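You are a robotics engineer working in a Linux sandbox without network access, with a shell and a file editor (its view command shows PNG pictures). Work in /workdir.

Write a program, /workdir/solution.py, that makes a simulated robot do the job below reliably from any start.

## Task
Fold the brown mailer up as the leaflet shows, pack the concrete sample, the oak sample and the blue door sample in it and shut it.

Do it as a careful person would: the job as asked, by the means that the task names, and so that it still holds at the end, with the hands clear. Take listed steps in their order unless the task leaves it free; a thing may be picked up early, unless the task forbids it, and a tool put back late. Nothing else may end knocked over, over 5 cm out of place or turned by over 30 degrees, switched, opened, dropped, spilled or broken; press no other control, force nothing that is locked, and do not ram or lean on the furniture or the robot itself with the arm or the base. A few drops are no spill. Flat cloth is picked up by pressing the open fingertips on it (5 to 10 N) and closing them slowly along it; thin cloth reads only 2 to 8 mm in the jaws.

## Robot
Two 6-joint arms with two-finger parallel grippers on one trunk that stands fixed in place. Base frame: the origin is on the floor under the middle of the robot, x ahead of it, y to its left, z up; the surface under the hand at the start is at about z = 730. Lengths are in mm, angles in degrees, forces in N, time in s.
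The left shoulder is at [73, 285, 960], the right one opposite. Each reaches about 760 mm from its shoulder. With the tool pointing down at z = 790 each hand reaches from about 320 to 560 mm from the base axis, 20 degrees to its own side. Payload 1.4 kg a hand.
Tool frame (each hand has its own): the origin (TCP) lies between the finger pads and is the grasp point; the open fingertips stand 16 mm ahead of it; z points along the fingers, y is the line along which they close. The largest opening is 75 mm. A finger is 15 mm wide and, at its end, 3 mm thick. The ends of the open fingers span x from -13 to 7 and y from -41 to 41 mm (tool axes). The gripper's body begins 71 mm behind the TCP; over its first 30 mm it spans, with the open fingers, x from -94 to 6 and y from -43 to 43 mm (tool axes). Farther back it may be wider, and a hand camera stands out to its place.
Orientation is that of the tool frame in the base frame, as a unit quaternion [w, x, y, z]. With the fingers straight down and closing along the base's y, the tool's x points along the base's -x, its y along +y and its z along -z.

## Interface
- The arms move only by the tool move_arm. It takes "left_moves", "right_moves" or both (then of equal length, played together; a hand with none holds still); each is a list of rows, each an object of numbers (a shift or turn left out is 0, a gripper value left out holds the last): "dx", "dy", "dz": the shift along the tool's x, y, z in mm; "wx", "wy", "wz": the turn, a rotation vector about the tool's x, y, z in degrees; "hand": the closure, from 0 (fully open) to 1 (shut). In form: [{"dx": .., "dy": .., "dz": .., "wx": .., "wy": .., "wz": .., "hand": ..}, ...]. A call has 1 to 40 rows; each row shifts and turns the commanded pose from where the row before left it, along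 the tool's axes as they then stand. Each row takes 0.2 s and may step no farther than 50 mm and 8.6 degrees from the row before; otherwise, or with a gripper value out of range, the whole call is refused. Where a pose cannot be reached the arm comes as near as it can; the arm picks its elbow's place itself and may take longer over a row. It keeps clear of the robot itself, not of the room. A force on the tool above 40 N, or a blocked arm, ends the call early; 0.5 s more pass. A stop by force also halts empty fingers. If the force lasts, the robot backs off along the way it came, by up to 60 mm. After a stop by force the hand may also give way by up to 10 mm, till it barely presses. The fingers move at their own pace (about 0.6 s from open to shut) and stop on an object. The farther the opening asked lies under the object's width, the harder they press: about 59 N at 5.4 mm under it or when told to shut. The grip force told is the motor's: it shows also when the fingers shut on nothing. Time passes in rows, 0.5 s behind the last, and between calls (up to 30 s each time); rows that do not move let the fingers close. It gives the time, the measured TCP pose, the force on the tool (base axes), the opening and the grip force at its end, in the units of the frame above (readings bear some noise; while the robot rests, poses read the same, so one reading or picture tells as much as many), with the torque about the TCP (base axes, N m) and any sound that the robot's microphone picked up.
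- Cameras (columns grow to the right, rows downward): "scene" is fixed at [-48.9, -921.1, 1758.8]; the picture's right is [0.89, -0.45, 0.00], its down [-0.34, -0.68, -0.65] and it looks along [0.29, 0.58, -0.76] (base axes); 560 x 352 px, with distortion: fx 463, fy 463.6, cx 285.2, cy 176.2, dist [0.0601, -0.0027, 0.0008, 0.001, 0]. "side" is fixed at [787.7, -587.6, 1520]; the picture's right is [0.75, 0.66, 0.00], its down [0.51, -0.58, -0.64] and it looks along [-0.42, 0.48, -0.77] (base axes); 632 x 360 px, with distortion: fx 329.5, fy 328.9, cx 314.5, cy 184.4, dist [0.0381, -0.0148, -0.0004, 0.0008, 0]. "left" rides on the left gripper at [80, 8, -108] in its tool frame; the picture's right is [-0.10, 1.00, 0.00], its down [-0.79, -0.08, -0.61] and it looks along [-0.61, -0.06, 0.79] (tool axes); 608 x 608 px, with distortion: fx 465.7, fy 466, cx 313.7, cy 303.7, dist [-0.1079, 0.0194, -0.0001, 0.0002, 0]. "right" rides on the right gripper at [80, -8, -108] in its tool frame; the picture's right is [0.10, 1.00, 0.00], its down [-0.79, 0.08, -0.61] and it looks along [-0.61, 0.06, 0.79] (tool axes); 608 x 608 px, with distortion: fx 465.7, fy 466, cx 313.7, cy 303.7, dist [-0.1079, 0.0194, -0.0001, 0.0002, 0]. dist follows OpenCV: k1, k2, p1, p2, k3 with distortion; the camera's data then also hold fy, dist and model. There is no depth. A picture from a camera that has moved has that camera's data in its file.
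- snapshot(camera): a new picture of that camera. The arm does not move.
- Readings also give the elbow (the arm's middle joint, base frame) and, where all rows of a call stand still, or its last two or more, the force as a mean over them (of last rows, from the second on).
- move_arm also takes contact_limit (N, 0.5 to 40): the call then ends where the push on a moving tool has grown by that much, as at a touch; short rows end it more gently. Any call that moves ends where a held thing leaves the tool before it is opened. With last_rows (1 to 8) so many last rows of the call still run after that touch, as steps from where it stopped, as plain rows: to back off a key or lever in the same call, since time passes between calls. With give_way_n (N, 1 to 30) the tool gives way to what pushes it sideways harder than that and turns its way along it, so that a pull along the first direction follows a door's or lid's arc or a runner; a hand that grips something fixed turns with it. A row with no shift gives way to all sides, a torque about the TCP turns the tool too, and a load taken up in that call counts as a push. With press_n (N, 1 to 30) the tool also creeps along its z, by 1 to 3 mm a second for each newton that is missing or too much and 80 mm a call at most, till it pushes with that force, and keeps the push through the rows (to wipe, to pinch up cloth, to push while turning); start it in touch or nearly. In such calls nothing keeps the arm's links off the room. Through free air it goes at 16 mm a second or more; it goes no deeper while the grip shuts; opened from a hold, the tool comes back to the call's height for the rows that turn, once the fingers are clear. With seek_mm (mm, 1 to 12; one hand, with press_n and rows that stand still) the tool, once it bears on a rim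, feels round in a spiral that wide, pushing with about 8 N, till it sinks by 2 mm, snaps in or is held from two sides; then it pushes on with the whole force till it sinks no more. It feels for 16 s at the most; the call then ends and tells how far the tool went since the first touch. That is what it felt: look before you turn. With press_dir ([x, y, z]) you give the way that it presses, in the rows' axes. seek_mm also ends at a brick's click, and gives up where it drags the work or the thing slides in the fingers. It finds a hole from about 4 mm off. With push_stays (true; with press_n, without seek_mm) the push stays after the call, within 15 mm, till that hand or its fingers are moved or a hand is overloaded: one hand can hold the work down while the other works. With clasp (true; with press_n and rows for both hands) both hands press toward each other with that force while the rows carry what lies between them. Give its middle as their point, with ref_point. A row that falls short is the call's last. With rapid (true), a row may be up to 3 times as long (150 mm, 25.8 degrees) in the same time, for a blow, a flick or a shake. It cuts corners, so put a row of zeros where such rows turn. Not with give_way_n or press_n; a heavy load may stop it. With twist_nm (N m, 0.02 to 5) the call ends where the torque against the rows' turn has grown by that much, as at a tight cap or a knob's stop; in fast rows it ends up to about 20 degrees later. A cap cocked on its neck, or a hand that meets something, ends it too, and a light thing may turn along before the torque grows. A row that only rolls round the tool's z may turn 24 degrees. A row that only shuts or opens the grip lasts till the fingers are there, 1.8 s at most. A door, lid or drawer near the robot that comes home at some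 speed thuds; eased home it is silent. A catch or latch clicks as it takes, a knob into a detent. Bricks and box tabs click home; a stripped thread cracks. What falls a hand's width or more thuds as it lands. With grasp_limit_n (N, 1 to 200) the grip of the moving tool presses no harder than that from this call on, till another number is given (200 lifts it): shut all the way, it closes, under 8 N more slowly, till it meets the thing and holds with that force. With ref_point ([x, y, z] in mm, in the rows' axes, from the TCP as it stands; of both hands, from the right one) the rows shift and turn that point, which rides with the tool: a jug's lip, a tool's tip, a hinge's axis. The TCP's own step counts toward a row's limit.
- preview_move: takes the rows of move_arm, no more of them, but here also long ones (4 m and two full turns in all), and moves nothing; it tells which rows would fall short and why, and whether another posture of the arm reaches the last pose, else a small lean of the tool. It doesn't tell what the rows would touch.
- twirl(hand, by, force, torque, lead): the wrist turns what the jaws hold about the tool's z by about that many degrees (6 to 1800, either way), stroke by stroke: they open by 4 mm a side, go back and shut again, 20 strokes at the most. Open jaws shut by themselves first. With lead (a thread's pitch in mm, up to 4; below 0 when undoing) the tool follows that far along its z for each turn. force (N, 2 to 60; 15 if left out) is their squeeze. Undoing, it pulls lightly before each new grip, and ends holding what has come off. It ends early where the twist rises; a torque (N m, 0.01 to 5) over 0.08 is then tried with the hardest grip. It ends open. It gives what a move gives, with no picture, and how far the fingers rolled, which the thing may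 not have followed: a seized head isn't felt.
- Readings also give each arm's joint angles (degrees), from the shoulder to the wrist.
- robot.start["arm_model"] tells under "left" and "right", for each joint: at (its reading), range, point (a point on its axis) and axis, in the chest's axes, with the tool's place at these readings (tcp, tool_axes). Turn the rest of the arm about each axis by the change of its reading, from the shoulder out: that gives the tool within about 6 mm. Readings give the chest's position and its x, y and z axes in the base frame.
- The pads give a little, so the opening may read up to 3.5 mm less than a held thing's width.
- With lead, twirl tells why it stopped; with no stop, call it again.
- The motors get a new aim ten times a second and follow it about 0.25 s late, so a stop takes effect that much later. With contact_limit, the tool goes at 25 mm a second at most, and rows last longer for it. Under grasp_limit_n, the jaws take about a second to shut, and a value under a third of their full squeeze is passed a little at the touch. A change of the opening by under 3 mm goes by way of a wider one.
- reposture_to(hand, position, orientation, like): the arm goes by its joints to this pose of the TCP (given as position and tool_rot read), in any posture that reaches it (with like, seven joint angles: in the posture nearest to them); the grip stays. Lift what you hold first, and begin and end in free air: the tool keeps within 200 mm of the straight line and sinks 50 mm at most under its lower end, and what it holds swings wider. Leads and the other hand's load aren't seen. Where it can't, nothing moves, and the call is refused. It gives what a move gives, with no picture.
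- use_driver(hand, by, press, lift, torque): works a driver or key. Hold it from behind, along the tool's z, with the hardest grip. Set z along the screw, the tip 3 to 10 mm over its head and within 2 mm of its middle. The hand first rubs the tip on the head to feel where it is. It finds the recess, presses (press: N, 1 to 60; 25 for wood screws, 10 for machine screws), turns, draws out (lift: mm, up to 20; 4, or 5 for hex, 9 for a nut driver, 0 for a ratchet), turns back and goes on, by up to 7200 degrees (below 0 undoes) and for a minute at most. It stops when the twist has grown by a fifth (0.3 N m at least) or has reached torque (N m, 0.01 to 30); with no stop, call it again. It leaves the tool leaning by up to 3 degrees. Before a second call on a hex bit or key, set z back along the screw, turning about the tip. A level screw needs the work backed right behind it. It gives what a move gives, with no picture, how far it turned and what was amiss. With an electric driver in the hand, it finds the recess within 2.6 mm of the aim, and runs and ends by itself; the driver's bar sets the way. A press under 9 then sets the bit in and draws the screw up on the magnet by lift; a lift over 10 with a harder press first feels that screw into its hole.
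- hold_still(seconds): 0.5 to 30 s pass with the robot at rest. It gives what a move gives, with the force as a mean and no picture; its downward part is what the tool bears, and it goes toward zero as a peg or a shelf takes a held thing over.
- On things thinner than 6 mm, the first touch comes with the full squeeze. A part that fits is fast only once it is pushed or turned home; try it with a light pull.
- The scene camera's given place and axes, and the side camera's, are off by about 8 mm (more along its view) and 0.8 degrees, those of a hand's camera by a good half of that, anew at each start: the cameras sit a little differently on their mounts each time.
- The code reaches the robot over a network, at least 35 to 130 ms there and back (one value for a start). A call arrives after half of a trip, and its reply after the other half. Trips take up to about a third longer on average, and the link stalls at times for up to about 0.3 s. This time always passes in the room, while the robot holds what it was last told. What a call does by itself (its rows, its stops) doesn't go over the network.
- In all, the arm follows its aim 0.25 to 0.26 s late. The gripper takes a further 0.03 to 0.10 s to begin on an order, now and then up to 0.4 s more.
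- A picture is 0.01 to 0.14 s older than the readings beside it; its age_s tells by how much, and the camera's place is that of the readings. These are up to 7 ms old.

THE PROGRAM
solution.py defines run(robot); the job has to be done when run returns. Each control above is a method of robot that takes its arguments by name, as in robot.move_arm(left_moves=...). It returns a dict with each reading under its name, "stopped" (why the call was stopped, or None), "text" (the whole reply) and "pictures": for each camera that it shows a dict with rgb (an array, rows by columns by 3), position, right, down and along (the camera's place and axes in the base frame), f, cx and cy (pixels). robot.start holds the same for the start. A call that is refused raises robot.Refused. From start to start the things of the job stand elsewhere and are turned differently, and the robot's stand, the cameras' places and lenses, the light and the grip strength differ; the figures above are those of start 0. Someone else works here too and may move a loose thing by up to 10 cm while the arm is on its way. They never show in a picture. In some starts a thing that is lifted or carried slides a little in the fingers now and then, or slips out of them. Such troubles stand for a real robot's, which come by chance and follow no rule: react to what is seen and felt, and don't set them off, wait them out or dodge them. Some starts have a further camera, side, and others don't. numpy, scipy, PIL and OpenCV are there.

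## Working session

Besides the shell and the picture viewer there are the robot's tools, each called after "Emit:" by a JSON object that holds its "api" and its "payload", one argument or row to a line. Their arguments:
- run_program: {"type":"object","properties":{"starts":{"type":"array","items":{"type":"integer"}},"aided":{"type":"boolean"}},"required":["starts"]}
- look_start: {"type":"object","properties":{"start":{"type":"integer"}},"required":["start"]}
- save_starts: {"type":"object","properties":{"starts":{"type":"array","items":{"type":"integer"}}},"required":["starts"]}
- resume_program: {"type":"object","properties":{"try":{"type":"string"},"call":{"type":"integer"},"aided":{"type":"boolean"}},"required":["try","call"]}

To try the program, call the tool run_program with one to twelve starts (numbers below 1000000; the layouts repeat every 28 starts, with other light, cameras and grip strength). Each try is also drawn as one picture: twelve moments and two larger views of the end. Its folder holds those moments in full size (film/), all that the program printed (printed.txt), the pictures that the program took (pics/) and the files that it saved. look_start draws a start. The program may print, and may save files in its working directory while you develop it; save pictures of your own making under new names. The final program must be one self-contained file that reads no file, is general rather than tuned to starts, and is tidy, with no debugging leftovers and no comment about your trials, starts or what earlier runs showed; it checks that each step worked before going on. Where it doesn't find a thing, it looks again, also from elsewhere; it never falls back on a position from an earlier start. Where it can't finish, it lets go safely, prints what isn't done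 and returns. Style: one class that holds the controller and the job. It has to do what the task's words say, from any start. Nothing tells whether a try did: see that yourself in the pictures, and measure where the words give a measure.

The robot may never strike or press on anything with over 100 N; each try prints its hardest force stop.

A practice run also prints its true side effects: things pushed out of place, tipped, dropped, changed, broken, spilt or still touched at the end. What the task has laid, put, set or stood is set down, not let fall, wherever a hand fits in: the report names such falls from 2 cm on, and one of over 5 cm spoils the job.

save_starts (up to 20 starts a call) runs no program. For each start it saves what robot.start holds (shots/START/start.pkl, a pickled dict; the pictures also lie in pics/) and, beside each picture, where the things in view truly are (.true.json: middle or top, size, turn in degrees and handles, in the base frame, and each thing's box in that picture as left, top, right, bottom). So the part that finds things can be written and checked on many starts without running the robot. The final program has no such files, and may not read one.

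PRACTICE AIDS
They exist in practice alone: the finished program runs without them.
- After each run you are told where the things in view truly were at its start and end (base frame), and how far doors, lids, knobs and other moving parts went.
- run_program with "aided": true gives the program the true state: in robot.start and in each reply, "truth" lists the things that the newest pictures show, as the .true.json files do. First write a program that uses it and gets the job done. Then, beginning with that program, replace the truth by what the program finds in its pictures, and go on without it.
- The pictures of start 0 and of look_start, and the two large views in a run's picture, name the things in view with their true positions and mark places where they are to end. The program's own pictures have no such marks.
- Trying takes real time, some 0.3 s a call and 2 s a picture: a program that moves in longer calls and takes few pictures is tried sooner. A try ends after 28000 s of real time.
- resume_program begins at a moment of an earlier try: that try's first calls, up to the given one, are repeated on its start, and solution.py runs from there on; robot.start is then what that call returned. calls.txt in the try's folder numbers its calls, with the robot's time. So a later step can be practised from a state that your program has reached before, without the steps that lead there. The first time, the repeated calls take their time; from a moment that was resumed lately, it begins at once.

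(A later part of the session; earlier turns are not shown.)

```bash
cd /workdir/dev; cat core.py model.py ctl.py devx.py build.py
```

```text
import numpy as np
import cv2
from scipy.ndimage import gaussian_filter, map_coordinates
from scipy.spatial.distance import cdist
from scipy.spatial.transform import Rotation

HANDS = ("left", "right")
JOINTS = [0, 1, 3, 4, 5, 6]
TABLE = 730.0
CARD = 3.0
TIP = np.array([0.0, 0.0, 16.0])
EX, EY, EZ = np.eye(3)


def unit(v):
    v = np.asarray(v, float)
    return v / np.linalg.norm(v)


def rot(axis, degrees):
    x, y, z = axis
    k = np.array([[0, -z, y], [z, 0, -x], [-y, x, 0]])
    a = np.radians(degrees)
    return np.eye(3) + np.sin(a) * k + (1 - np.cos(a)) * (k @ k)


def from_rotvec(v):
    angle = np.linalg.norm(v)
    return rot(np.asarray(v) / angle, angle) if angle > 1e-12 else np.eye(3)


def to_rotvec(m):
    v = np.array([m[2, 1] - m[1, 2], m[0, 2] - m[2, 0], m[1, 0] - m[0, 1]]) / 2
    s, c = np.linalg.norm(v), (np.trace(m) - 1) / 2
    if c < -0.9:
        return np.degrees(Rotation.from_matrix(m).as_rotvec())
    return np.degrees(v * (np.arctan2(s, c) / s if s > 1e-12 else 1.0))


def from_quat(q):
    return Rotation.from_quat([q[1], q[2], q[3], q[0]]).as_matrix()


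def nearest_rotation(m):
    u, _, v = np.linalg.svd(m)
    return u @ v


def tool_axes(z, x):
    """The tool orientation whose fingers point along z, with the camera's side toward x."""
    z = unit(z)
    x = unit(np.asarray(x, float) - z * np.dot(x, z))
    return np.column_stack([x, np.cross(z, x), z])


def leaning(toward_x, toward_y, camera):
    """Fingers down, their ends leaning by these angles, with the camera's side at this bearing."""
    z = unit([np.tan(np.radians(toward_x)), np.tan(np.radians(toward_y)), -1])
    side = rot(EZ, camera) @ EX
    return tool_axes(z, side - (z - EZ) * (z @ side) / (1 - z[2]))


def wrap(degrees):
    return (degrees + 180) % 360 - 180


def cross(a, b):
    return np.stack([a[..., 1] * b[..., 2] - a[..., 2] * b[..., 1],
                     a[..., 2] * b[..., 0] - a[..., 0] * b[..., 2],
                     a[..., 0] * b[..., 1] - a[..., 1] * b[..., 0]], -1)


# Errors of an arm: joint zeros (6), camera turn and shift (3, 3), base turn and shift (3, 3),
# joint give per N m of weight (6).
ERROR_MEAN = np.r_[np.zeros(18), 0, 0.035, 0.015, 0.3, 0.45, 0.1]
ERROR_SPREAD = np.r_[0.6, 0.8, 0.7, 2.0, 2.0, 3.0, [0.4] * 3, [3.5] * 3, 0.5, 1.0, 0.1, [15.0] * 3,
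                     0.001, 0.015, 0.02, 0.15, 0.25, 0.1]
PLAY = np.array([0, 0, 0, 0.11, 0.1, 0.05])
SOFTNESS = 1 / np.array([5.0, 5.3, 6.0, 0.32, 0.23, 0.19])
LINK_KG = np.array([1.3, 0.9, 0.45, 0.4, 0.65])


def make_arm(model, chest):
    axes = np.array(model["axis"])[JOINTS]
    return dict(at=np.array(model["at"])[JOINTS], range=np.array(model["range"])[JOINTS],
                point=np.array(model["point"])[JOINTS] + chest,
                axis=axes / np.linalg.norm(axes, axis=1)[:, None],
                tcp=np.array(model["tcp"]) + chest,
                tool=nearest_rotation(np.array(model["tool_axes"]).T), error=ERROR_MEAN.copy())


def forward(arm, q):
    """TCP, tool axes, joint points and joint axes as the motors would read them."""
    turn, shift = np.eye(3), np.zeros(3)
    points, axes = np.empty((6, 3)), np.empty((6, 3))
    for k in range(6):
        points[k], axes[k] = turn @ arm["point"][k] + shift, turn @ arm["axis"][k]
        turn = turn @ rot(arm["axis"][k], q[k] - arm["at"][k])
        shift = points[k] - turn @ arm["point"][k]
    return turn @ arm["tcp"] + shift, turn @ arm["tool"], points, axes


def weight_torque(tcp, tool, points, axes):
    centres = np.vstack([(points[1:4] + points[2:5]) / 2, points[5], tcp + tool @ [-40, 0, -95]])
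    torque = np.zeros(6)
    for k, (kg, centre) in enumerate(zip(LINK_KG, centres)):
        arm, axis = centre - points[:k + 2], axes[:k + 2]
        torque[:k + 2] -= 9.81e-3 * kg * (axis[:, 0] * arm[:, 1] - axis[:, 1] * arm[:, 0])
    return torque


def true_forward(arm, q, error=None):
    """As forward, but where the arm really is."""
    e = arm["error"] if error is None else error
    torque = weight_torque(*forward(arm, q))
    tcp, tool, points, axes = forward(arm, q + e[:6] + e[18:24] * torque + PLAY * np.tanh(torque / 0.03))
    turn = from_rotvec(e[12:15])
    shift = arm["point"][0] + e[15:18] - turn @ arm["point"][0]
    return turn @ tcp + shift, turn @ tool, points @ turn.T + shift, axes @ turn.T


# Balls that cover a hand: their middles in the tool's axes, from the shut fingertips, and their radii.
HAND_BALLS = np.array([[1, 0, -6, 6], [-7, 0, -22, 14], [-17, 0, -45, 23], [-55, 0, -70, 25],
                       [-18, 22, -93, 28], [-18, -22, -93, 28], [-70, 22, -93, 28], [-70, -22, -93, 28],
                       [-44, 0, -135, 33], [-44, 0, -182, 38], [15, 0, -132, 14], [45, 0, -132, 14],
                       [86, 0, -131, 26]], float)


def arm_balls(arm, q):
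    """Balls (x, y, z, radius) that cover the hand, the forearm and the upper arm."""
    tcp, tool, points, _ = true_forward(arm, q)
    steps = np.linspace(0, 1, 5)[:, None]
    fore = np.vstack([points[2] + (points[3] - points[2]) * steps, points[4]])
    upper = np.vstack([points[0], points[1] + (points[2] - points[1]) * steps[:4]])
    return (np.c_[(HAND_BALLS[:, :3] + TIP) @ tool.T + tcp, HAND_BALLS[:, 3]],
            np.c_[fore, np.full(len(fore), 42)], np.c_[upper, np.full(len(upper), 42)])


def gaps(balls, others):
    """How far each ball stays from the nearest of the others."""
    return (cdist(balls[:, :3], others[:, :3]) - others[:, 3]).min(1) - balls[:, 3]


def inverse(arm, tcp, tool, seed, model=true_forward, steps=40):
    """Joint readings that bring the tool to a pose, and what is left over in mm."""
    q = np.array(seed, float)
    low, high = arm["range"][:, 0] + 1.5, arm["range"][:, 1] - 1.5
    for _ in range(steps):
        at, axes_now, points, axes = model(arm, q)
        miss = np.r_[tcp - at, 120 * np.radians(to_rotvec(tool @ axes_now.T))]
        if np.linalg.norm(miss) < 0.05:
            break
        jac = np.vstack([cross(axes, at - points).T, 120 * axes.T])
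        pull = jac.T @ miss
        jac[:, ((q <= low) & (pull < 0)) | ((q >= high) & (pull > 0))] = 0
        step = np.degrees(np.linalg.solve(jac.T @ jac + 30 * np.eye(6), jac.T @ miss))
        if np.abs(step).max() < 0.002:
            break
        q = np.clip(q + step * min(1, 25 / np.abs(step).max()), low, high)
    return q, np.linalg.norm(miss)


def make_camera(picture):
    return dict(rgb=picture.get("rgb"), at=np.array(picture["position"], float),
                axes=nearest_rotation(np.column_stack([picture["right"], picture["down"], picture["along"]])),
                f=np.array([picture["f"], picture.get("fy", picture["f"])]),
                c=np.array([picture["cx"], picture["cy"]]),
                dist=np.array(picture.get("dist", np.zeros(5)), float))


def project(cam, points):
    local = (np.asarray(points, float) - cam["at"]) @ cam["axes"]
    depth = np.maximum(local[..., 2], 1e-3)
    x, y = local[..., 0] / depth, local[..., 1] / depth
    k1, k2, p1, p2, k3 = cam["dist"]
    r2 = np.minimum(x * x + y * y, 1.8)
    gain = 1 + r2 * (k1 + r2 * (k2 + r2 * k3))
    return np.stack([x * gain + 2 * p1 * x * y + p2 * (r2 + 2 * x * x),
                     y * gain + p1 * (r2 + 2 * y * y) + 2 * p2 * x * y], -1) * cam["f"] + cam["c"]


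def rays(cam, pixels):
    k = np.array([[cam["f"][0], 0, cam["c"][0]], [0, cam["f"][1], cam["c"][1]], [0, 0, 1]])
    flat = cv2.undistortPoints(np.asarray(pixels, float).reshape(-1, 1, 2), k, cam["dist"]).reshape(-1, 2)
    return np.c_[flat, np.ones(len(flat))] @ cam["axes"].T


def on_level(cam, pixels, z):
    ray = rays(cam, pixels)
    return cam["at"] + ray * ((z - cam["at"][2]) / ray[:, 2])[:, None]


def moved(cam, x, about=None):
    turn = from_rotvec(x[:3])
    about = cam["at"] if about is None else about
    return dict(cam, axes=turn @ cam["axes"], at=about + turn @ (cam["at"] - about) + x[3:6])


# The blank, in its own frame: x from the floor's middle toward the lid, y to the left, z up from the table.
# Each panel: parent, a point on its crease, the crease's axis, and its outline while flat.
HINGE_Z = CARD / 2


def blank_panels():
    def both(half):
        return half + [(x, -y) for x, y in reversed(half)]

    panels = {
        "floor": (None, (0, 0), None, both([(-61.5, 103.4), (61.5, 103.4)])),
        "front": ("floor", (-61.5, 0), EY, both([(-123.3, 1), (-126.5, 7.8), (-134.2, 11), (-134.2, 100),
                                                 (-61.5, 100)])),
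        "back": ("floor", (61.5, 0), -EY, both([(61.5, 100), (134.3, 100)])),
        "lid": ("back", (134.3, 0), -EY, both([(134.3, 92.5), (254, 92.5)])),
        "tuck": ("lid", (254, 0), -EY, both([(254, 87.2), (296, 87.2), (308, 84), (316.5, 75.5), (319.7, 64)])),
    }
    ear = [(64.5, 100), (64.5, 152.4), (68.2, 156.4), (116.8, 156.4), (129.8, 131.9), (131.8, 100)]
    for side, s in (("left", 1), ("right", -1)):
        for name, parent, y, outline in (
                ("front ear", "front", 100, [(-x, y) for x, y in reversed(ear)]),
                ("back ear", "back", 100, ear),
                ("outer", "floor", 103.4, [(-62.6, 103.4), (-62.6, 176.2), (62.6, 176.2), (62.6, 103.4)]),
                ("top", side + " outer", 176.3, [(-58.6, 176.3), (-58.4, 183.3), (58.4, 183.3), (58.6, 176.3)]),
                ("inner", side + " top", 183.3, [(-58.4, 183.3), (-55.7, 252.9), (55.7, 252.9), (58.4, 183.3)]),
                ("wing", "lid", 92.5, [(136.5, 92.5), (137, 100.4), (148.8, 122.9), (165, 139.9), (186.5, 155.4),
                                       (224.3, 155.4), (246, 92.5)])):
            panels[side + " " + name] = (parent, (0, s * y), s * EX, [(x, s * y) for x, y in outline][::s])
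    return {name: dict(parent=parent, point=np.array([*point, HINGE_Z]), axis=axis, outline=np.array(outline, float))
            for name, (parent, point, axis, outline) in panels.items()}


PANELS = blank_panels()


def panel_frames(angles):
    """Turn and shift of each panel, in the blank's frame, for these crease angles."""
    frames = {}
    for name, panel in PANELS.items():
        if panel["parent"] is None:
            frames[name] = np.eye(3), np.zeros(3)
        else:
            turn, shift = frames[panel["parent"]]
            fold = turn @ rot(panel["axis"], angles.get(name, 0.0))
            frames[name] = fold, turn @ panel["point"] + shift - fold @ panel["point"]
    return frames


def panel_grid(outline, step=11.0):
    """Points on a panel's rim and within it."""
    rim = [a + (b - a) * u for a, b in zip(outline, np.roll(outline, -1, 0))
           for u in np.linspace(0, 1, int(np.linalg.norm(b - a) / step) + 1, endpoint=False)]
    low, high = outline.min(0) + step, outline.max(0)
    within = [(x, y) for x in np.arange(low[0], high[0], step) for y in np.arange(low[1], high[1], step)
              if cv2.pointPolygonTest(outline.astype(np.float32), (x, y), True) > step / 2]
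    return np.array([(x, y, HINGE_Z) for x, y in rim + within])


GRIDS = {name: panel_grid(panel["outline"]) for name, panel in PANELS.items()}


def card_points(pose, folds):
    turn, shift = box_frame(pose)
    return np.vstack([GRIDS[name] @ r.T + t for name, (r, t) in panel_frames(folds).items()]) @ turn.T + shift


def box_frame(pose):
    return rot(EZ, pose[2]), np.array([pose[0], pose[1], TABLE])


def flat_rim():
    """Points on the flat blank's outline, with their outward normals."""
    points, normals = [], []
    for panel in PANELS.values():
        outline = panel["outline"]
        for a, b in zip(outline, np.roll(outline, -1, 0)):
            length = np.linalg.norm(b - a)
            if length < 9:
                continue
            along = (b - a) / length
            normal = np.array([-along[1], along[0]])
            for point in a + along * np.linspace(2.5, length - 2.5, max(int(length / 4), 1))[:, None]:
                beyond = tuple(point + 5 * normal)
                covered = any(cv2.pointPolygonTest(p["outline"].astype(np.float32), beyond, True) > -1.5
                              for p in PANELS.values())
                if not covered and not (abs(point[1]) > 250 and 18 < abs(point[0]) < 47):
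                    points.append([*point, CARD])
                    normals.append([*normal, 0])
    return np.array(points), np.array(normals)


def brownness(rgb):
    f = rgb.astype(np.float32)
    return (f[..., 0] - f[..., 1]) / (f[..., 0] + f[..., 1] + 30)


def find_edges(cam, points, tangents, outward, reach):
    """Where the picture passes from card to mat near each point: pixel, normal and whether it was found."""
    if "brown" not in cam:
        cam["brown"] = gaussian_filter(brownness(cam["rgb"]), 0.7)
        cam["red"] = gaussian_filter(cam["rgb"][..., 0].astype(np.float32) - 0.75 * cam["rgb"][..., 1], 0.6)
    pixel = project(cam, points)
    along = project(cam, points + tangents) - pixel
    normal = np.c_[-along[:, 1], along[:, 0]]
    normal /= np.maximum(np.linalg.norm(normal, axis=1), 1e-9)[:, None]
    normal *= np.where(((project(cam, points + outward) - pixel) * normal).sum(1) < 0, -1, 1)[:, None]
    offsets = np.arange(-reach - 4, reach + 4.01, 0.5)
    line = pixel[:, None] + normal[:, None] * offsets[None, :, None]
    brown, red = (map_coordinates(cam[k], [line[..., 1], line[..., 0]], order=1, cval=np.nan)
                  for k in ("brown", "red"))
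    drop = red[:, 6:-10] - red[:, 10:-6]
    drop = np.where((brown[:, :-16] > 0.04) & (brown[:, 16:] < 0) & np.isfinite(drop), drop, 0)
    offsets = offsets[8:-8]
    best = np.argmax(drop * np.exp(-0.5 * (offsets / reach) ** 2), 1)
    rows = np.arange(len(best))
    found = (drop[rows, best] > 5) & (best > 0) & (best < len(offsets) - 1)
    best = np.clip(best, 1, len(offsets) - 2)
    before, peak, after = drop[rows, best - 1], drop[rows, best], drop[rows, best + 1]
    fine = np.clip(0.5 * (before - after) / np.minimum(before - 2 * peak + after, -1e-6), -0.5, 0.5)
    return pixel + normal * (offsets[best] + 0.5 * fine)[:, None], normal, found


def jacobian(function, x, step=0.01):
    value = function(x)
    return value, np.column_stack([(function(x + d) - value) / step for d in np.eye(len(x)) * step])


def place_camera(cam, pose, reaches, spread=(4.0, 20.0)):
    """Fit a camera's place to the flat blank lying at a pose. Gives the camera, its information and the match."""
    turn, shift = box_frame(pose)
    points, normals = RIM[0] @ turn.T + shift, RIM[1] @ turn.T
    tangents = cross(normals, EZ)
    find_edges(cam, points[:1], tangents[:1], normals[:1], 1)
    x = np.zeros(6)
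    for reach in reaches:
        target, normal, found = find_edges(moved(cam, x), points, tangents, normals, reach)
        if found.sum() < 20:
            return cam, None, 0
        scale = max(reach / 5, 0.5)
        prior = np.diag(np.repeat(1 / np.array(spread) ** 2, 3)) * 4 * scale ** 2

        def miss(x):
            return ((project(moved(cam, x), points[found]) - target[found]) * normal[found]).sum(1)
< truncated lines 342-362 >
...)
        self.arms = {h: make_arm(robot.start["arm_model"][h], chest) for h in HANDS}
        self.command = {h: self.read_pose(h) for h in HANDS}
        self.aim = {h: self.joints(h) for h in HANDS}
        self.lean = {h: np.zeros(6) for h in HANDS}
        self.push = {h: np.zeros(3) for h in HANDS}
        self.sights = []
        self.poses = []
        self.box = None
        self.folds = {}

    # ---- readings
    def joints(self, hand):
        return np.array(self.now[hand + "_joint angles"])[JOINTS]

    def read_pose(self, hand):
        return np.array(self.now[hand + "_position"], float), from_quat(self.now[hand + "_tool_rot"])

    def correction(self, hand, q, error=None):
        read, read_axes = forward(self.arms[hand], q)[:2]
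        true, true_axes = true_forward(self.arms[hand], q, error)[:2]
        turn = true_axes @ read_axes.T
        return turn, true - turn @ read, read_axes

    def true_pose(self, hand):
        turn, shift, _ = self.correction(hand, self.joints(hand))
        tcp, tool = self.read_pose(hand)
        return turn @ tcp + shift, turn @ tool

    def true_camera(self, hand, q, cam, error=None):
        e = self.arms[hand]["error"] if error is None else error
        turn, shift, tool = self.correction(hand, q, e)
        return dict(cam, at=turn @ (cam["at"] + tool @ e[9:12]) + shift,
                    axes=turn @ from_rotvec(tool @ e[6:9]) @ cam["axes"])

    def picture(self, camera):
        return make_camera(self.robot.snapshot(camera=camera)["pictures"][camera])

    # ---- motion
    def play(self, paths, grips=None, **options):
        """Send one row for each joint posture in the paths."""
        count = max(len(path) for path in paths.values())
        for first in range(0, count, 40):
            rows = {}
            for hand, path in paths.items():
                rows[hand] = []
                for i in range(first, min(first + 40, count)):
                    self.aim[hand] = path[min(i, len(path) - 1)]
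                    tcp, tool = forward(self.arms[hand], self.aim[hand])[:2]
                    last, last_tool = self.command[hand]
                    step = np.r_[last_tool.T @ (tcp - last), to_rotvec(last_tool.T @ tool)]
                    row = dict(zip(("dx", "dy", "dz", "wx", "wy", "wz"), map(float, step)))
                    if grips and grips.get(hand) is not None:
                        grip = np.atleast_1d(grips[hand])
                        row["hand"] = float(grip[min(i, len(grip) - 1)])
                    rows[hand].append(row)
                    self.command[hand] = tcp, tool
            reply = self.robot.move_arm(**{h + "_moves": r for h, r in rows.items()}, **options)
            self.now.update(reply)
            for l in reply["text"].split("\n"):
                if "click" in l or "sound" in l: print("HEARD", l)
            if "out of reach" in reply["text"]: print("SHORT", [l for l in reply["text"].split("\n") if "out of reach" in l])
            if reply["stopped"] or "out of reach" in reply["text"]:
                for hand in paths:
                    self.aim[hand], self.lean[hand], self.push[hand] = self.joints(hand), np.zeros(6), np.zeros(3)
                    self.synchronise(hand)
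                raise Setback(reply["stopped"] or "a pose was out of reach")
        return True

    def joint_path(self, hand, goal, start=None, step=40.0, turn=7.5):
        arm = self.arms[hand]
        start = self.aim[hand] if start is None else start
        poses = [forward(arm, start + (goal - start) * u)[:2] for u in np.linspace(0, 1, 9)]
        need = max(max(np.linalg.norm(a[0] - b[0]) / step, np.linalg.norm(to_rotvec(a[1].T @ b[1])) / turn)
                   for a, b in zip(poses, poses[1:]))
        return [start + (goal - start) * u for u in np.linspace(0, 1, int(8 * need) + 2)[1:]]

    def solve(self, hand, tip, tool, seed=None):
        return inverse(self.arms[hand], tip - tool @ TIP, tool, self.aim[hand] if seed is None else seed)

    def tip_path(self, hand, way, step=30.0, turn=7.0):
        """Joint postures that carry the fingertips straight through these poses, pushing with these forces."""
        arm, q = self.arms[hand], self.aim[hand]
        rest = q - self.lean[hand]
        tcp, tool = true_forward(arm, rest)[:2]
        tip, push, path = tcp + tool @ TIP, self.push[hand], []
        for next_tip, next_tool, next_push in way:
            spin = to_rotvec(tool.T @ next_tool)
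            count = int(max(np.linalg.norm(next_tip - tip) / step, np.linalg.norm(spin) / turn,
                            np.linalg.norm(next_push - push) / 4) * 0.999) + 1
            for u in np.arange(1, count + 1) / count:
                place = tip + (next_tip - tip) * u
                rest, miss = self.solve(hand, place, tool @ from_rotvec(spin * u), rest)
                if miss > 3:
                    print("MISS", hand, np.round(place), round(miss, 1), np.round(rest))
                points, axes = true_forward(arm, rest)[2:]
                torque = cross(axes, place - points) @ (push + (next_push - push) * u) / 1000
                self.lean[hand] = torque * (SOFTNESS + arm["error"][18:24])
                path += self.joint_path(hand, rest + self.lean[hand], q, 48.0, 8.3)
                q = path[-1]
            tip, tool, push = next_tip, next_tool, next_push
        self.aim[hand], self.push[hand] = q, push
        return path

    def synchronise(self, hand):
        """Make the commanded pose known exactly, by a move to the pose of the last aim or to one a little higher."""
        arm = self.arms[hand]
        here, tool = self.command[hand] = forward(arm, self.aim[hand])[:2]
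        x, y, z, w = Rotation.from_matrix(tool).as_quat()
        for tcp in (here, here + [0, 0, 8], here + [12, 0, 12], here - 25 * tool[:, 2]):
            q = inverse(arm, tcp, tool, self.aim[hand], forward)[0]
            try:
                self.now.update(self.robot.reposture_to(hand=hand, position=[float(v) for v in tcp],
                                                        orientation=[float(w), float(x), float(y), float(z)],
                                                        like=[float(v) for v in np.insert(q, 2, 0)]))
            except self.robot.Refused:
                continue
            self.aim[hand], self.command[hand] = q, (tcp, tool)
            return

    # ---- calibration
    def sight(self, hand, reaches):
        cam, q = self.picture(hand), self.joints(hand)
        seen, information, match = place_camera(self.true_camera(hand, q, cam), self.box, reaches)
        if match < 40:
            return False
        turn, shift = box_frame(self.box)
        both = np.kron(np.eye(2), turn)
        tcp, _, points, axes = forward(self.arms[hand], q)
        jitter = 0.06 * np.vstack([axes.T, np.radians(cross(axes, cam["at"] - points)).T])
        noise = 0.8 * np.linalg.inv(information + 1e-4 * np.eye(6)) + jitter @ jitter.T
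        self.sights.append(dict(hand=hand, q=q, cam=dict(at=cam["at"], axes=cam["axes"]), pose=len(self.poses) - 1,
                                at=turn.T @ (seen["at"] - shift), axes=turn.T @ seen["axes"], match=match,
                                whiten=np.linalg.inv(np.linalg.cholesky(both.T @ noise @ both))))
        return True

    def calibrate(self):
        """Fit both arms' errors and the blank's poses to all sights so far."""
        x = np.r_[self.arms["left"]["error"], self.arms["right"]["error"], np.ravel(self.poses)]
        mean = np.r_[ERROR_MEAN, ERROR_MEAN, np.ravel(self.poses)]
        weight = 1 / np.r_[ERROR_SPREAD, ERROR_SPREAD, np.tile([50, 50, 20], len(self.poses))] ** 2
        for _ in range(2):
            normal, pull = np.diag(weight), weight * (x - mean)
            for i, hand in enumerate(HANDS):
                arm, used = self.arms[hand], np.arange(24) + 24 * i
                error, jac = jacobian(lambda e: (true_forward(arm, arm["at"], e)[0] - arm["tcp"]) / 4.0, x[used])
                normal[np.ix_(used, used)] += jac.T @ jac
                pull[used] += jac.T @ error
            for s in self.sights:
                used = np.r_[np.arange(24) + 24 * HANDS.index(s["hand"]), 48 + 3 * s["pose"] + np.arange(3)]

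                def miss(y):
                    cam = self.true_camera(s["hand"], s["q"], s["cam"], y[:24])
                    turn, shift = box_frame(y[24:])
                    return s["whiten"] @ np.r_[to_rotvec(turn.T @ cam["axes"] @ s["axes"].T),
                                               turn.T @ (cam["at"] - shift) - s["at"]]

                error, jac = jacobian(miss, x[used])
                s["miss"] = np.linalg.norm(error)
                trust = min(1.0, 6 / s["miss"]) ** 2 if _ else 1.0
                normal[np.ix_(used, used)] += trust * jac.T @ jac
                pull[used] += trust * jac.T @ error
            x = x - np.linalg.solve(normal, pull)
        self.arms["left"]["error"], self.arms["right"]["error"] = x[:24], x[24:48]
        self.poses = list(x[48:].reshape(-1, 3))
        self.box = self.poses[-1].copy()


import pickle, time, os
np.set_printoptions(suppress=True, linewidth=200, precision=1)
SHORT = {'front wall': 'front', 'back wall': 'back', 'lid': 'lid', 'tuck flap': 'tuck'}
for _s in ('left', 'right'):
    for _a, _b in (('front ear', 'front ear'), ('back ear', 'back ear'), ('outer wall', 'outer'), ('wall top', 'top'), ('inner wall', 'inner'), ('lid wing', 'wing')):
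        SHORT[_s + ' ' + _a] = _s + ' ' + _b
DOWN = tool_axes([0, 0, -1], [-1, 0, 0])
ABBR = lambda k: k.replace('left ', 'L').replace('right ', 'R').replace('front ear', 'fe').replace('back ear', 'be').replace('outer', 'o').replace('inner', 'i').replace('wing', 'w').replace('top', 't')


class Dev(Job):
    def tangles(s):
        return {SHORT[t['name'][13:]]: t['now'] for t in s.now.get('truth', []) if t['name'][13:] in SHORT}

    def thing(s, name):
        return next((t for t in s.now.get('truth', []) if t['name'].startswith(name)), None)

    def tbox(s):
        for t in s.now.get('truth', []):
            if t['name'] == 'brown mailer': return np.array([t['centre'][0], t['centre'][1], (t['yaw'] + 270) % 360 - 180]), t['centre'][2], t['tilt']

    def picture(s, camera):
        r = s.robot.snapshot(camera=camera)
        if 'truth' in r: s.now['truth'] = r['truth']
        return make_camera(r['pictures'][camera])

    def look(s):
        if s.tbox() is None or len(s.tangles()) < 10: s.picture('scene')
        s.box = s.tbox()[0]; s.folds = {**getattr(s, 'folds', {}), **s.tangles()}

    def tipb(s, h):
        tcp, tool = s.true_pose(h); R, t = box_frame(s.box); return R.T @ (tcp + tool @ TIP - t)

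    def note(s, tag, h=None):
        o = [tag, 't%.0f' % s.now['time']]; f = lambda v: '(%.0f %.0f %.0f)' % tuple(v)
        R, t = box_frame(s.box)
        if h: o += [h[0] + f(s.tipb(h)), 'e' + f(s.tipb(h) - R.T @ (s.tip_pose(h)[0] - t)), 'F' + f(R.T @ s.now[h + '_contact_force'])]
        a = {ABBR(k): round(v) for k, v in s.tangles().items() if abs(v) > 1.5}
        last = s.__dict__.get('_a', {}); s._a = a
        ch = a if h is None else {k: a.get(k, 0) for k in {**last, **a} if abs(a.get(k, 0) - last.get(k, 0)) > 0}
        tb = s.tbox()
        if tb is not None:
            dd = np.r_[R[:2, :2].T @ (tb[0] - s.box)[:2], wrap((tb[0] - s.box)[2])]
            if abs(dd).max() > 1.2 or tb[2] > 0: o += ['box' + f(dd), 'tilt%d' % tb[2]]
        print(*o, ' '.join('%s=%d' % kv for kv in ch.items()), s.now.get('stopped') or '', *[l for l in s.now['text'].split('\n') if 'sound' in l or 'heard' in l or 'click' in l])

    def snote(s, tag, h=None):
        if s.tbox() is None or s.__dict__.get('seeall'): s.picture('scene')
        s.note(tag, h)

    def preview(s, hand, poses):
        last, last_tool = s.command[hand]; rows = []
        for tip, tool, _ in poses:
            q, m = s.solve(hand, tip, tool); tcp, tool = forward(s.arms[hand], q)[:2]
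            rows.append(dict(zip(("dx", "dy", "dz", "wx", "wy", "wz"), map(float, np.r_[last_tool.T @ (tcp - last), to_rotvec(last_tool.T @ tool)]))))
            last, last_tool = tcp, tool; print('  q', q, round(m, 1))
        print(s.robot.preview_move(**{hand + '_moves': rows})['text'][:700])

    def wait(s, t):
        s.now.update(s.robot.hold_still(seconds=t))

    def devcal(s, n=7):
        s.box = s.tbox()[0]; s.poses = [s.box.copy()]; rng = np.random.default_rng(1)
        s.park()
        for h in HANDS: s.synchronise(h)
        for h, sg in (('right', -1), ('left', 1)):
            K = s.arms[h]; k = 0
            while k < n:
                p = np.array([rng.uniform(250, 520), rng.uniform(-380, 80) if h == 'right' else rng.uniform(-200, 150), rng.uniform(785, 900)])
                az = np.degrees(np.arctan2(p[1] - sg * 300, p[0] - 60))
                R = rot(EZ, az) @ rot(EY, -rng.uniform(-10, 45)) @ rot(EX, rng.uniform(-30, 30)) @ rot(EZ, -85 + 170 * k / (n - 1)) @ DOWN
                q, e1 = inverse(K, p, R, s.aim[h], forward)
                if e1 > .5 or (q < K['range'][:, 0] + 8).any() or (q > K['range'][:, 1] - 8).any() or q[2] < 20: continue
                cam = p + R @ [80, 0, -108]; v = R @ unit([-.3, 0, .95]); hit = cam + v * (733 - cam[2]) / v[2]
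                if v[2] > -.5 or np.linalg.norm(hit[:2] - s.box[:2] - 60 * rot(EZ, s.box[2])[:2, 0]) > 190 or cam[2] < 900 or cam[0] < 210: continue
                path = s.joint_path(h, q)
                if min(forward(K, w)[0][2] for w in path) < 775: continue
                s.play({h: path + [q]}); k += 1
                if s.sight(h, (50, 40, 25, 14, 8, 5, 3, 3)):
                    s.calibrate()
                    if s.sights[-1]['miss'] > 12: s.sights.pop(); s.calibrate(); s.calibrate()
            s.park([h])
        print('cal', s.box, s.tbox(), [(x['match'], round(x['miss'], 1)) for x in s.sights]); print(s.arms['left']['error']); print(s.arms['right']['error'])

    def dump(s, name):
        d = {k: v for k, v in s.__dict__.items() if k not in ('robot', 'now')}; d['_t'] = s.now['time']
        pickle.dump(d, open(name + '.pkl', 'wb')); s.note('DUMP ' + name)


def resume(robot):
    import base64, zlib
    d = Dev.__new__(Dev); d.__dict__.update(pickle.loads(zlib.decompress(base64.b64decode(STATE)))); d.robot = robot; d.now = dict(robot.start)
    return d
import sys,base64,zlib,os,pickle,re
os.chdir('/workdir/dev')
src=''.join(open(f).read() for f in ['core.py','model.py','ctl.py','job.py','devx.py',sys.argv[1]])
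if len(sys.argv)>2:
    import glob
    run=glob.glob('/workdir/runs/%s_*'%sys.argv[2])[0]; raw=open(run+'/'+sys.argv[3]+'.pkl','rb').read()
    src+='\nSTATE=%r\n'%base64.b64encode(zlib.compress(raw)).decode()
    t=pickle.loads(raw)['_t']; L=open(run+'/calls.txt').read().split('\n')
    print(run.split('/')[-1],t,[l[:60] for l in L if re.search(r'\b%s\b'%re.escape('%.1f'%t),l)])
compile(src,'s','exec'); open('/workdir/solution.py','w').write(src)
```

Emit:
{"api": "resume_program", "payload": {
  "try": "044_start17",
  "call": 319,
  "aided": true
}}

```text
start 17: the program crashed; ended at 662 s after 25 calls; force stops 1, the hardest at 43 N; side effects: sample mailer left back ear is still touched; sample mailer right side is still touched; sample mailer right inner is still touched; sample mailer right roll is still touched; picture: runs/045_start17/film.png
truly, at the start (base frame, mm): brown mailer middle [497.0, -192.0, 731.0], turned 170.0 degrees; concrete sample middle [383.0, 34.0, 738.0], turned -111.0 degrees; brown mailer inside top [496.0, -196.0, 733.0], turned 170.0 degrees; oak sample middle [540.0, 173.0, 738.0], turned -31.0 degrees; blue door sample middle [514.0, 70.0, 738.0], turned 167.0 degrees; soap pump middle [390.0, 425.0, 778.0], turned -90.0 degrees; swivel spout middle [509.0, 387.0, 842.0], turned 50.0 degrees; soap pump flange middle [320.0, 425.0, 760.0], turned -90.0 degrees; spout bush middle [300.0, 325.0, 747.0], turned -90.0 degrees; spout trim ring middle [370.0, 325.0, 736.0], turned -90.0 degrees; soap nozzle middle [461.0, 311.0, 742.0], turned 80.0 degrees; brown mailer right inner wall middle [281.0, -154.0, 731.0], turned to 0.0 degrees (shut 90.0, open 0.0); brown mailer right wall top middle [320.0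, -161.0, 731.0], turned to 0.0 degrees (shut 90.0, open 0.0); brown mailer right outer wall middle [359.0, -168.0, 731.0], turned to 0.0 degrees (shut 90.0, open 0.0); brown mailer right front ear middle [388.0, -75.0, 731.0], turned to -0.0 degrees (shut 90.0, open 0.0); brown mailer right back ear middle [355.0, -265.0, 731.0], turned to 0.0 degrees (shut 90.0, open 0.0)
truly, at the end (base frame, mm): brown mailer middle [437.0, -128.0, 733.0], turned -90.0 degrees; concrete sample middle [369.0, 194.0, 738.0], turned -97.0 degrees; oak sample middle [554.0, 219.0, 738.0], turned -45.0 degrees; blue door sample middle [462.0, 210.0, 738.0], turned 143.0 degrees; brown mailer right inner wall middle [437.0, -224.0, 774.0], turned to 122.2 degrees (shut 90.0, open 0.0); brown mailer right outer wall middle [437.0, -231.0, 770.0], turned to 90.4 degrees (shut 90.0, open 0.0); brown mailer right back ear middle [470.0, -227.0, 769.0], turned to 90.1 degrees (shut 90.0, open 0.0); brown mailer left back ear middle [469.0, -28.0, 769.0], turned to 91.0 degrees (shut 90.0, open 0.0); brown mailer right wall top middle [436.0, -228.0, 808.0], turned to 55.2 degrees (shut 90.0, open 0.0); brown mailer right front ear middle [400.0, -228.0, 769.0], turned to 90.0 degrees (shut 90.0, open 0.0); brown mailer left front ear middle [398.0, -21.0, 769.0], turned to 75.8 degrees (shut 90.0, open 0.0); brown mailer left outer wall middle [436.0, 12.0, 733.0], turned to 0.3 degrees (shut 90.0, open 0.0); brown mailer left wall top middle [436.0, 52.0, 734.0], turned to 0.9 degrees (shut 90.0, open 0.0); brown mailer left lid wing middle [510.0, -8.0, 866.0], turned to 0.1 degrees (shut 90.0, open 0.0); brown mailer back wall middle [497.0, -127.0, 771.0], turned to 91.2 degrees (shut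 90.0, open 0.0); brown mailer right lid wing middle [512.0, -247.0, 865.0], turned to -1.5 degrees (shut 90.0, open 0.0)
truly, parts that move: brown mailer right inner wall turns from 90 (shut) to 0 (open) degrees: 0 at the start, 0 to 138.3 on the way, 122.2 at the end; brown mailer right wall top turns from 90 (shut) to 0 (open) degrees: 0 at the start, 0 to 55.2 on the way, 55.2 at the end; brown mailer right outer wall turns from 90 (shut) to 0 (open) degrees: 0 at the start, 0 to 90.4 on the way, 90.4 at the end; brown mailer right front ear turns from 90 (shut) to 0 (open) degrees: -0 at the start, -0 to 96.5 on the way, 90 at the end; brown mailer right back ear turns from 90 (shut) to 0 (open) degrees: 0 at the start, 0 to 93 on the way, 90.1 at the end; brown mailer right lid wing turns from 90 (shut) to 0 (open) degrees: 0.2 at the start, -2 to 0.2 on the way, -1.5 at the end; brown mailer left lid wing turns from 90 (shut) to 0 (open) degrees: 0.2 at the start, 0.1 to 0.2 on the way, 0.1 at the end; brown mailer left back ear turns from 90 (shut) to 0 (open) degrees: 96.9 at the start, 90.7 to 96.9 on the way, 91 at the end
route right 0 0
under t639 r(0 -245 4) e(0 -8 -0) F(1 -6 1) lid=0 tuck=0 Ri=11 
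fork (50, 9, 21) t643 r(9 -171 117) e(1 -5 -0) F(1 -2 -2) Ri=20 front=0 Rt=9 Ro=48 
fork (88, 8, 22) t646 r(13 -102 124) e(1 -3 2) F(1 -1 0) Rt=8 back=0 Ro=88 Li=0 Rfe=96 Rbe=93 
fork (91, 36, 62) t648 r(17 -75 82) e(5 -0 6) F(0 -0 3) Ri=78 Rt=15 Ro=90 Rw=-2 
fork (90, 46, 117) t650 r(26 -91 37) e(10 2 9) F(-0 0 3) Ri=138 Rfe=90 Rw=0 back=91 
DUMP forked t652 Ri=138 Lbe=91 Ro=90 Rbe=93 Rt=15 Rfe=90 Lfe=76 back=91 
light t654 r(26 -93 35) e(10 7 9) F(-2 1 4) Ri=137 Rbe=90 Rt=18 
27.2 7.0
press 0 t655 r(26 -94 32) e(10 6 11) F(-2 1 8) Ri=134 Rt=26 
press 6 t657 r(25 -96 28) e(9 4 10) F(-11 1 28) Ri=131 Rt=32 
press 14 t658 r(21 -98 24) e(5 2 6) F(-3 1 25) Ri=130 Rt=37 
press 22 t660 r(18 -99 21) e(2 1 3) F(-4 1 31) Ri=127 Rt=44 
Traceback (most recent call last):
  File "solution.py", line 1022, in run
    d.lock('right'); print(list(d.now))
    ~~~~~~^^^^^^^^^
  File "solution.py", line 917, in lock
    self.stroke(side, [pose(z, force)], step=3)
    ~~~~~~~~~~~^^^^^^^^^^^^^^^^^^^^^^^^^^^^^^^^
  File "solution.py", line 568, in stroke
    return self.play({hand: self.tip_path(hand, way, step)}, {hand: grip}, **options)
           ~~~~~~~~~^^^^^^^^^^^^^^^^^^^^^^^^^^^^^^^^^^^^^^^^^^^^^^^^^^^^^^^^^^^^^^^^^
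  File "solution.py", line 428, in play
    raise Setback(reply["stopped"] or "a pose was out of reach")
<run_path>.Setback: stopped in row 2 (right hand): the force on the tool passed its limit at 43 N (the readings are from after the stop); the commanded pose is now the measured one
```

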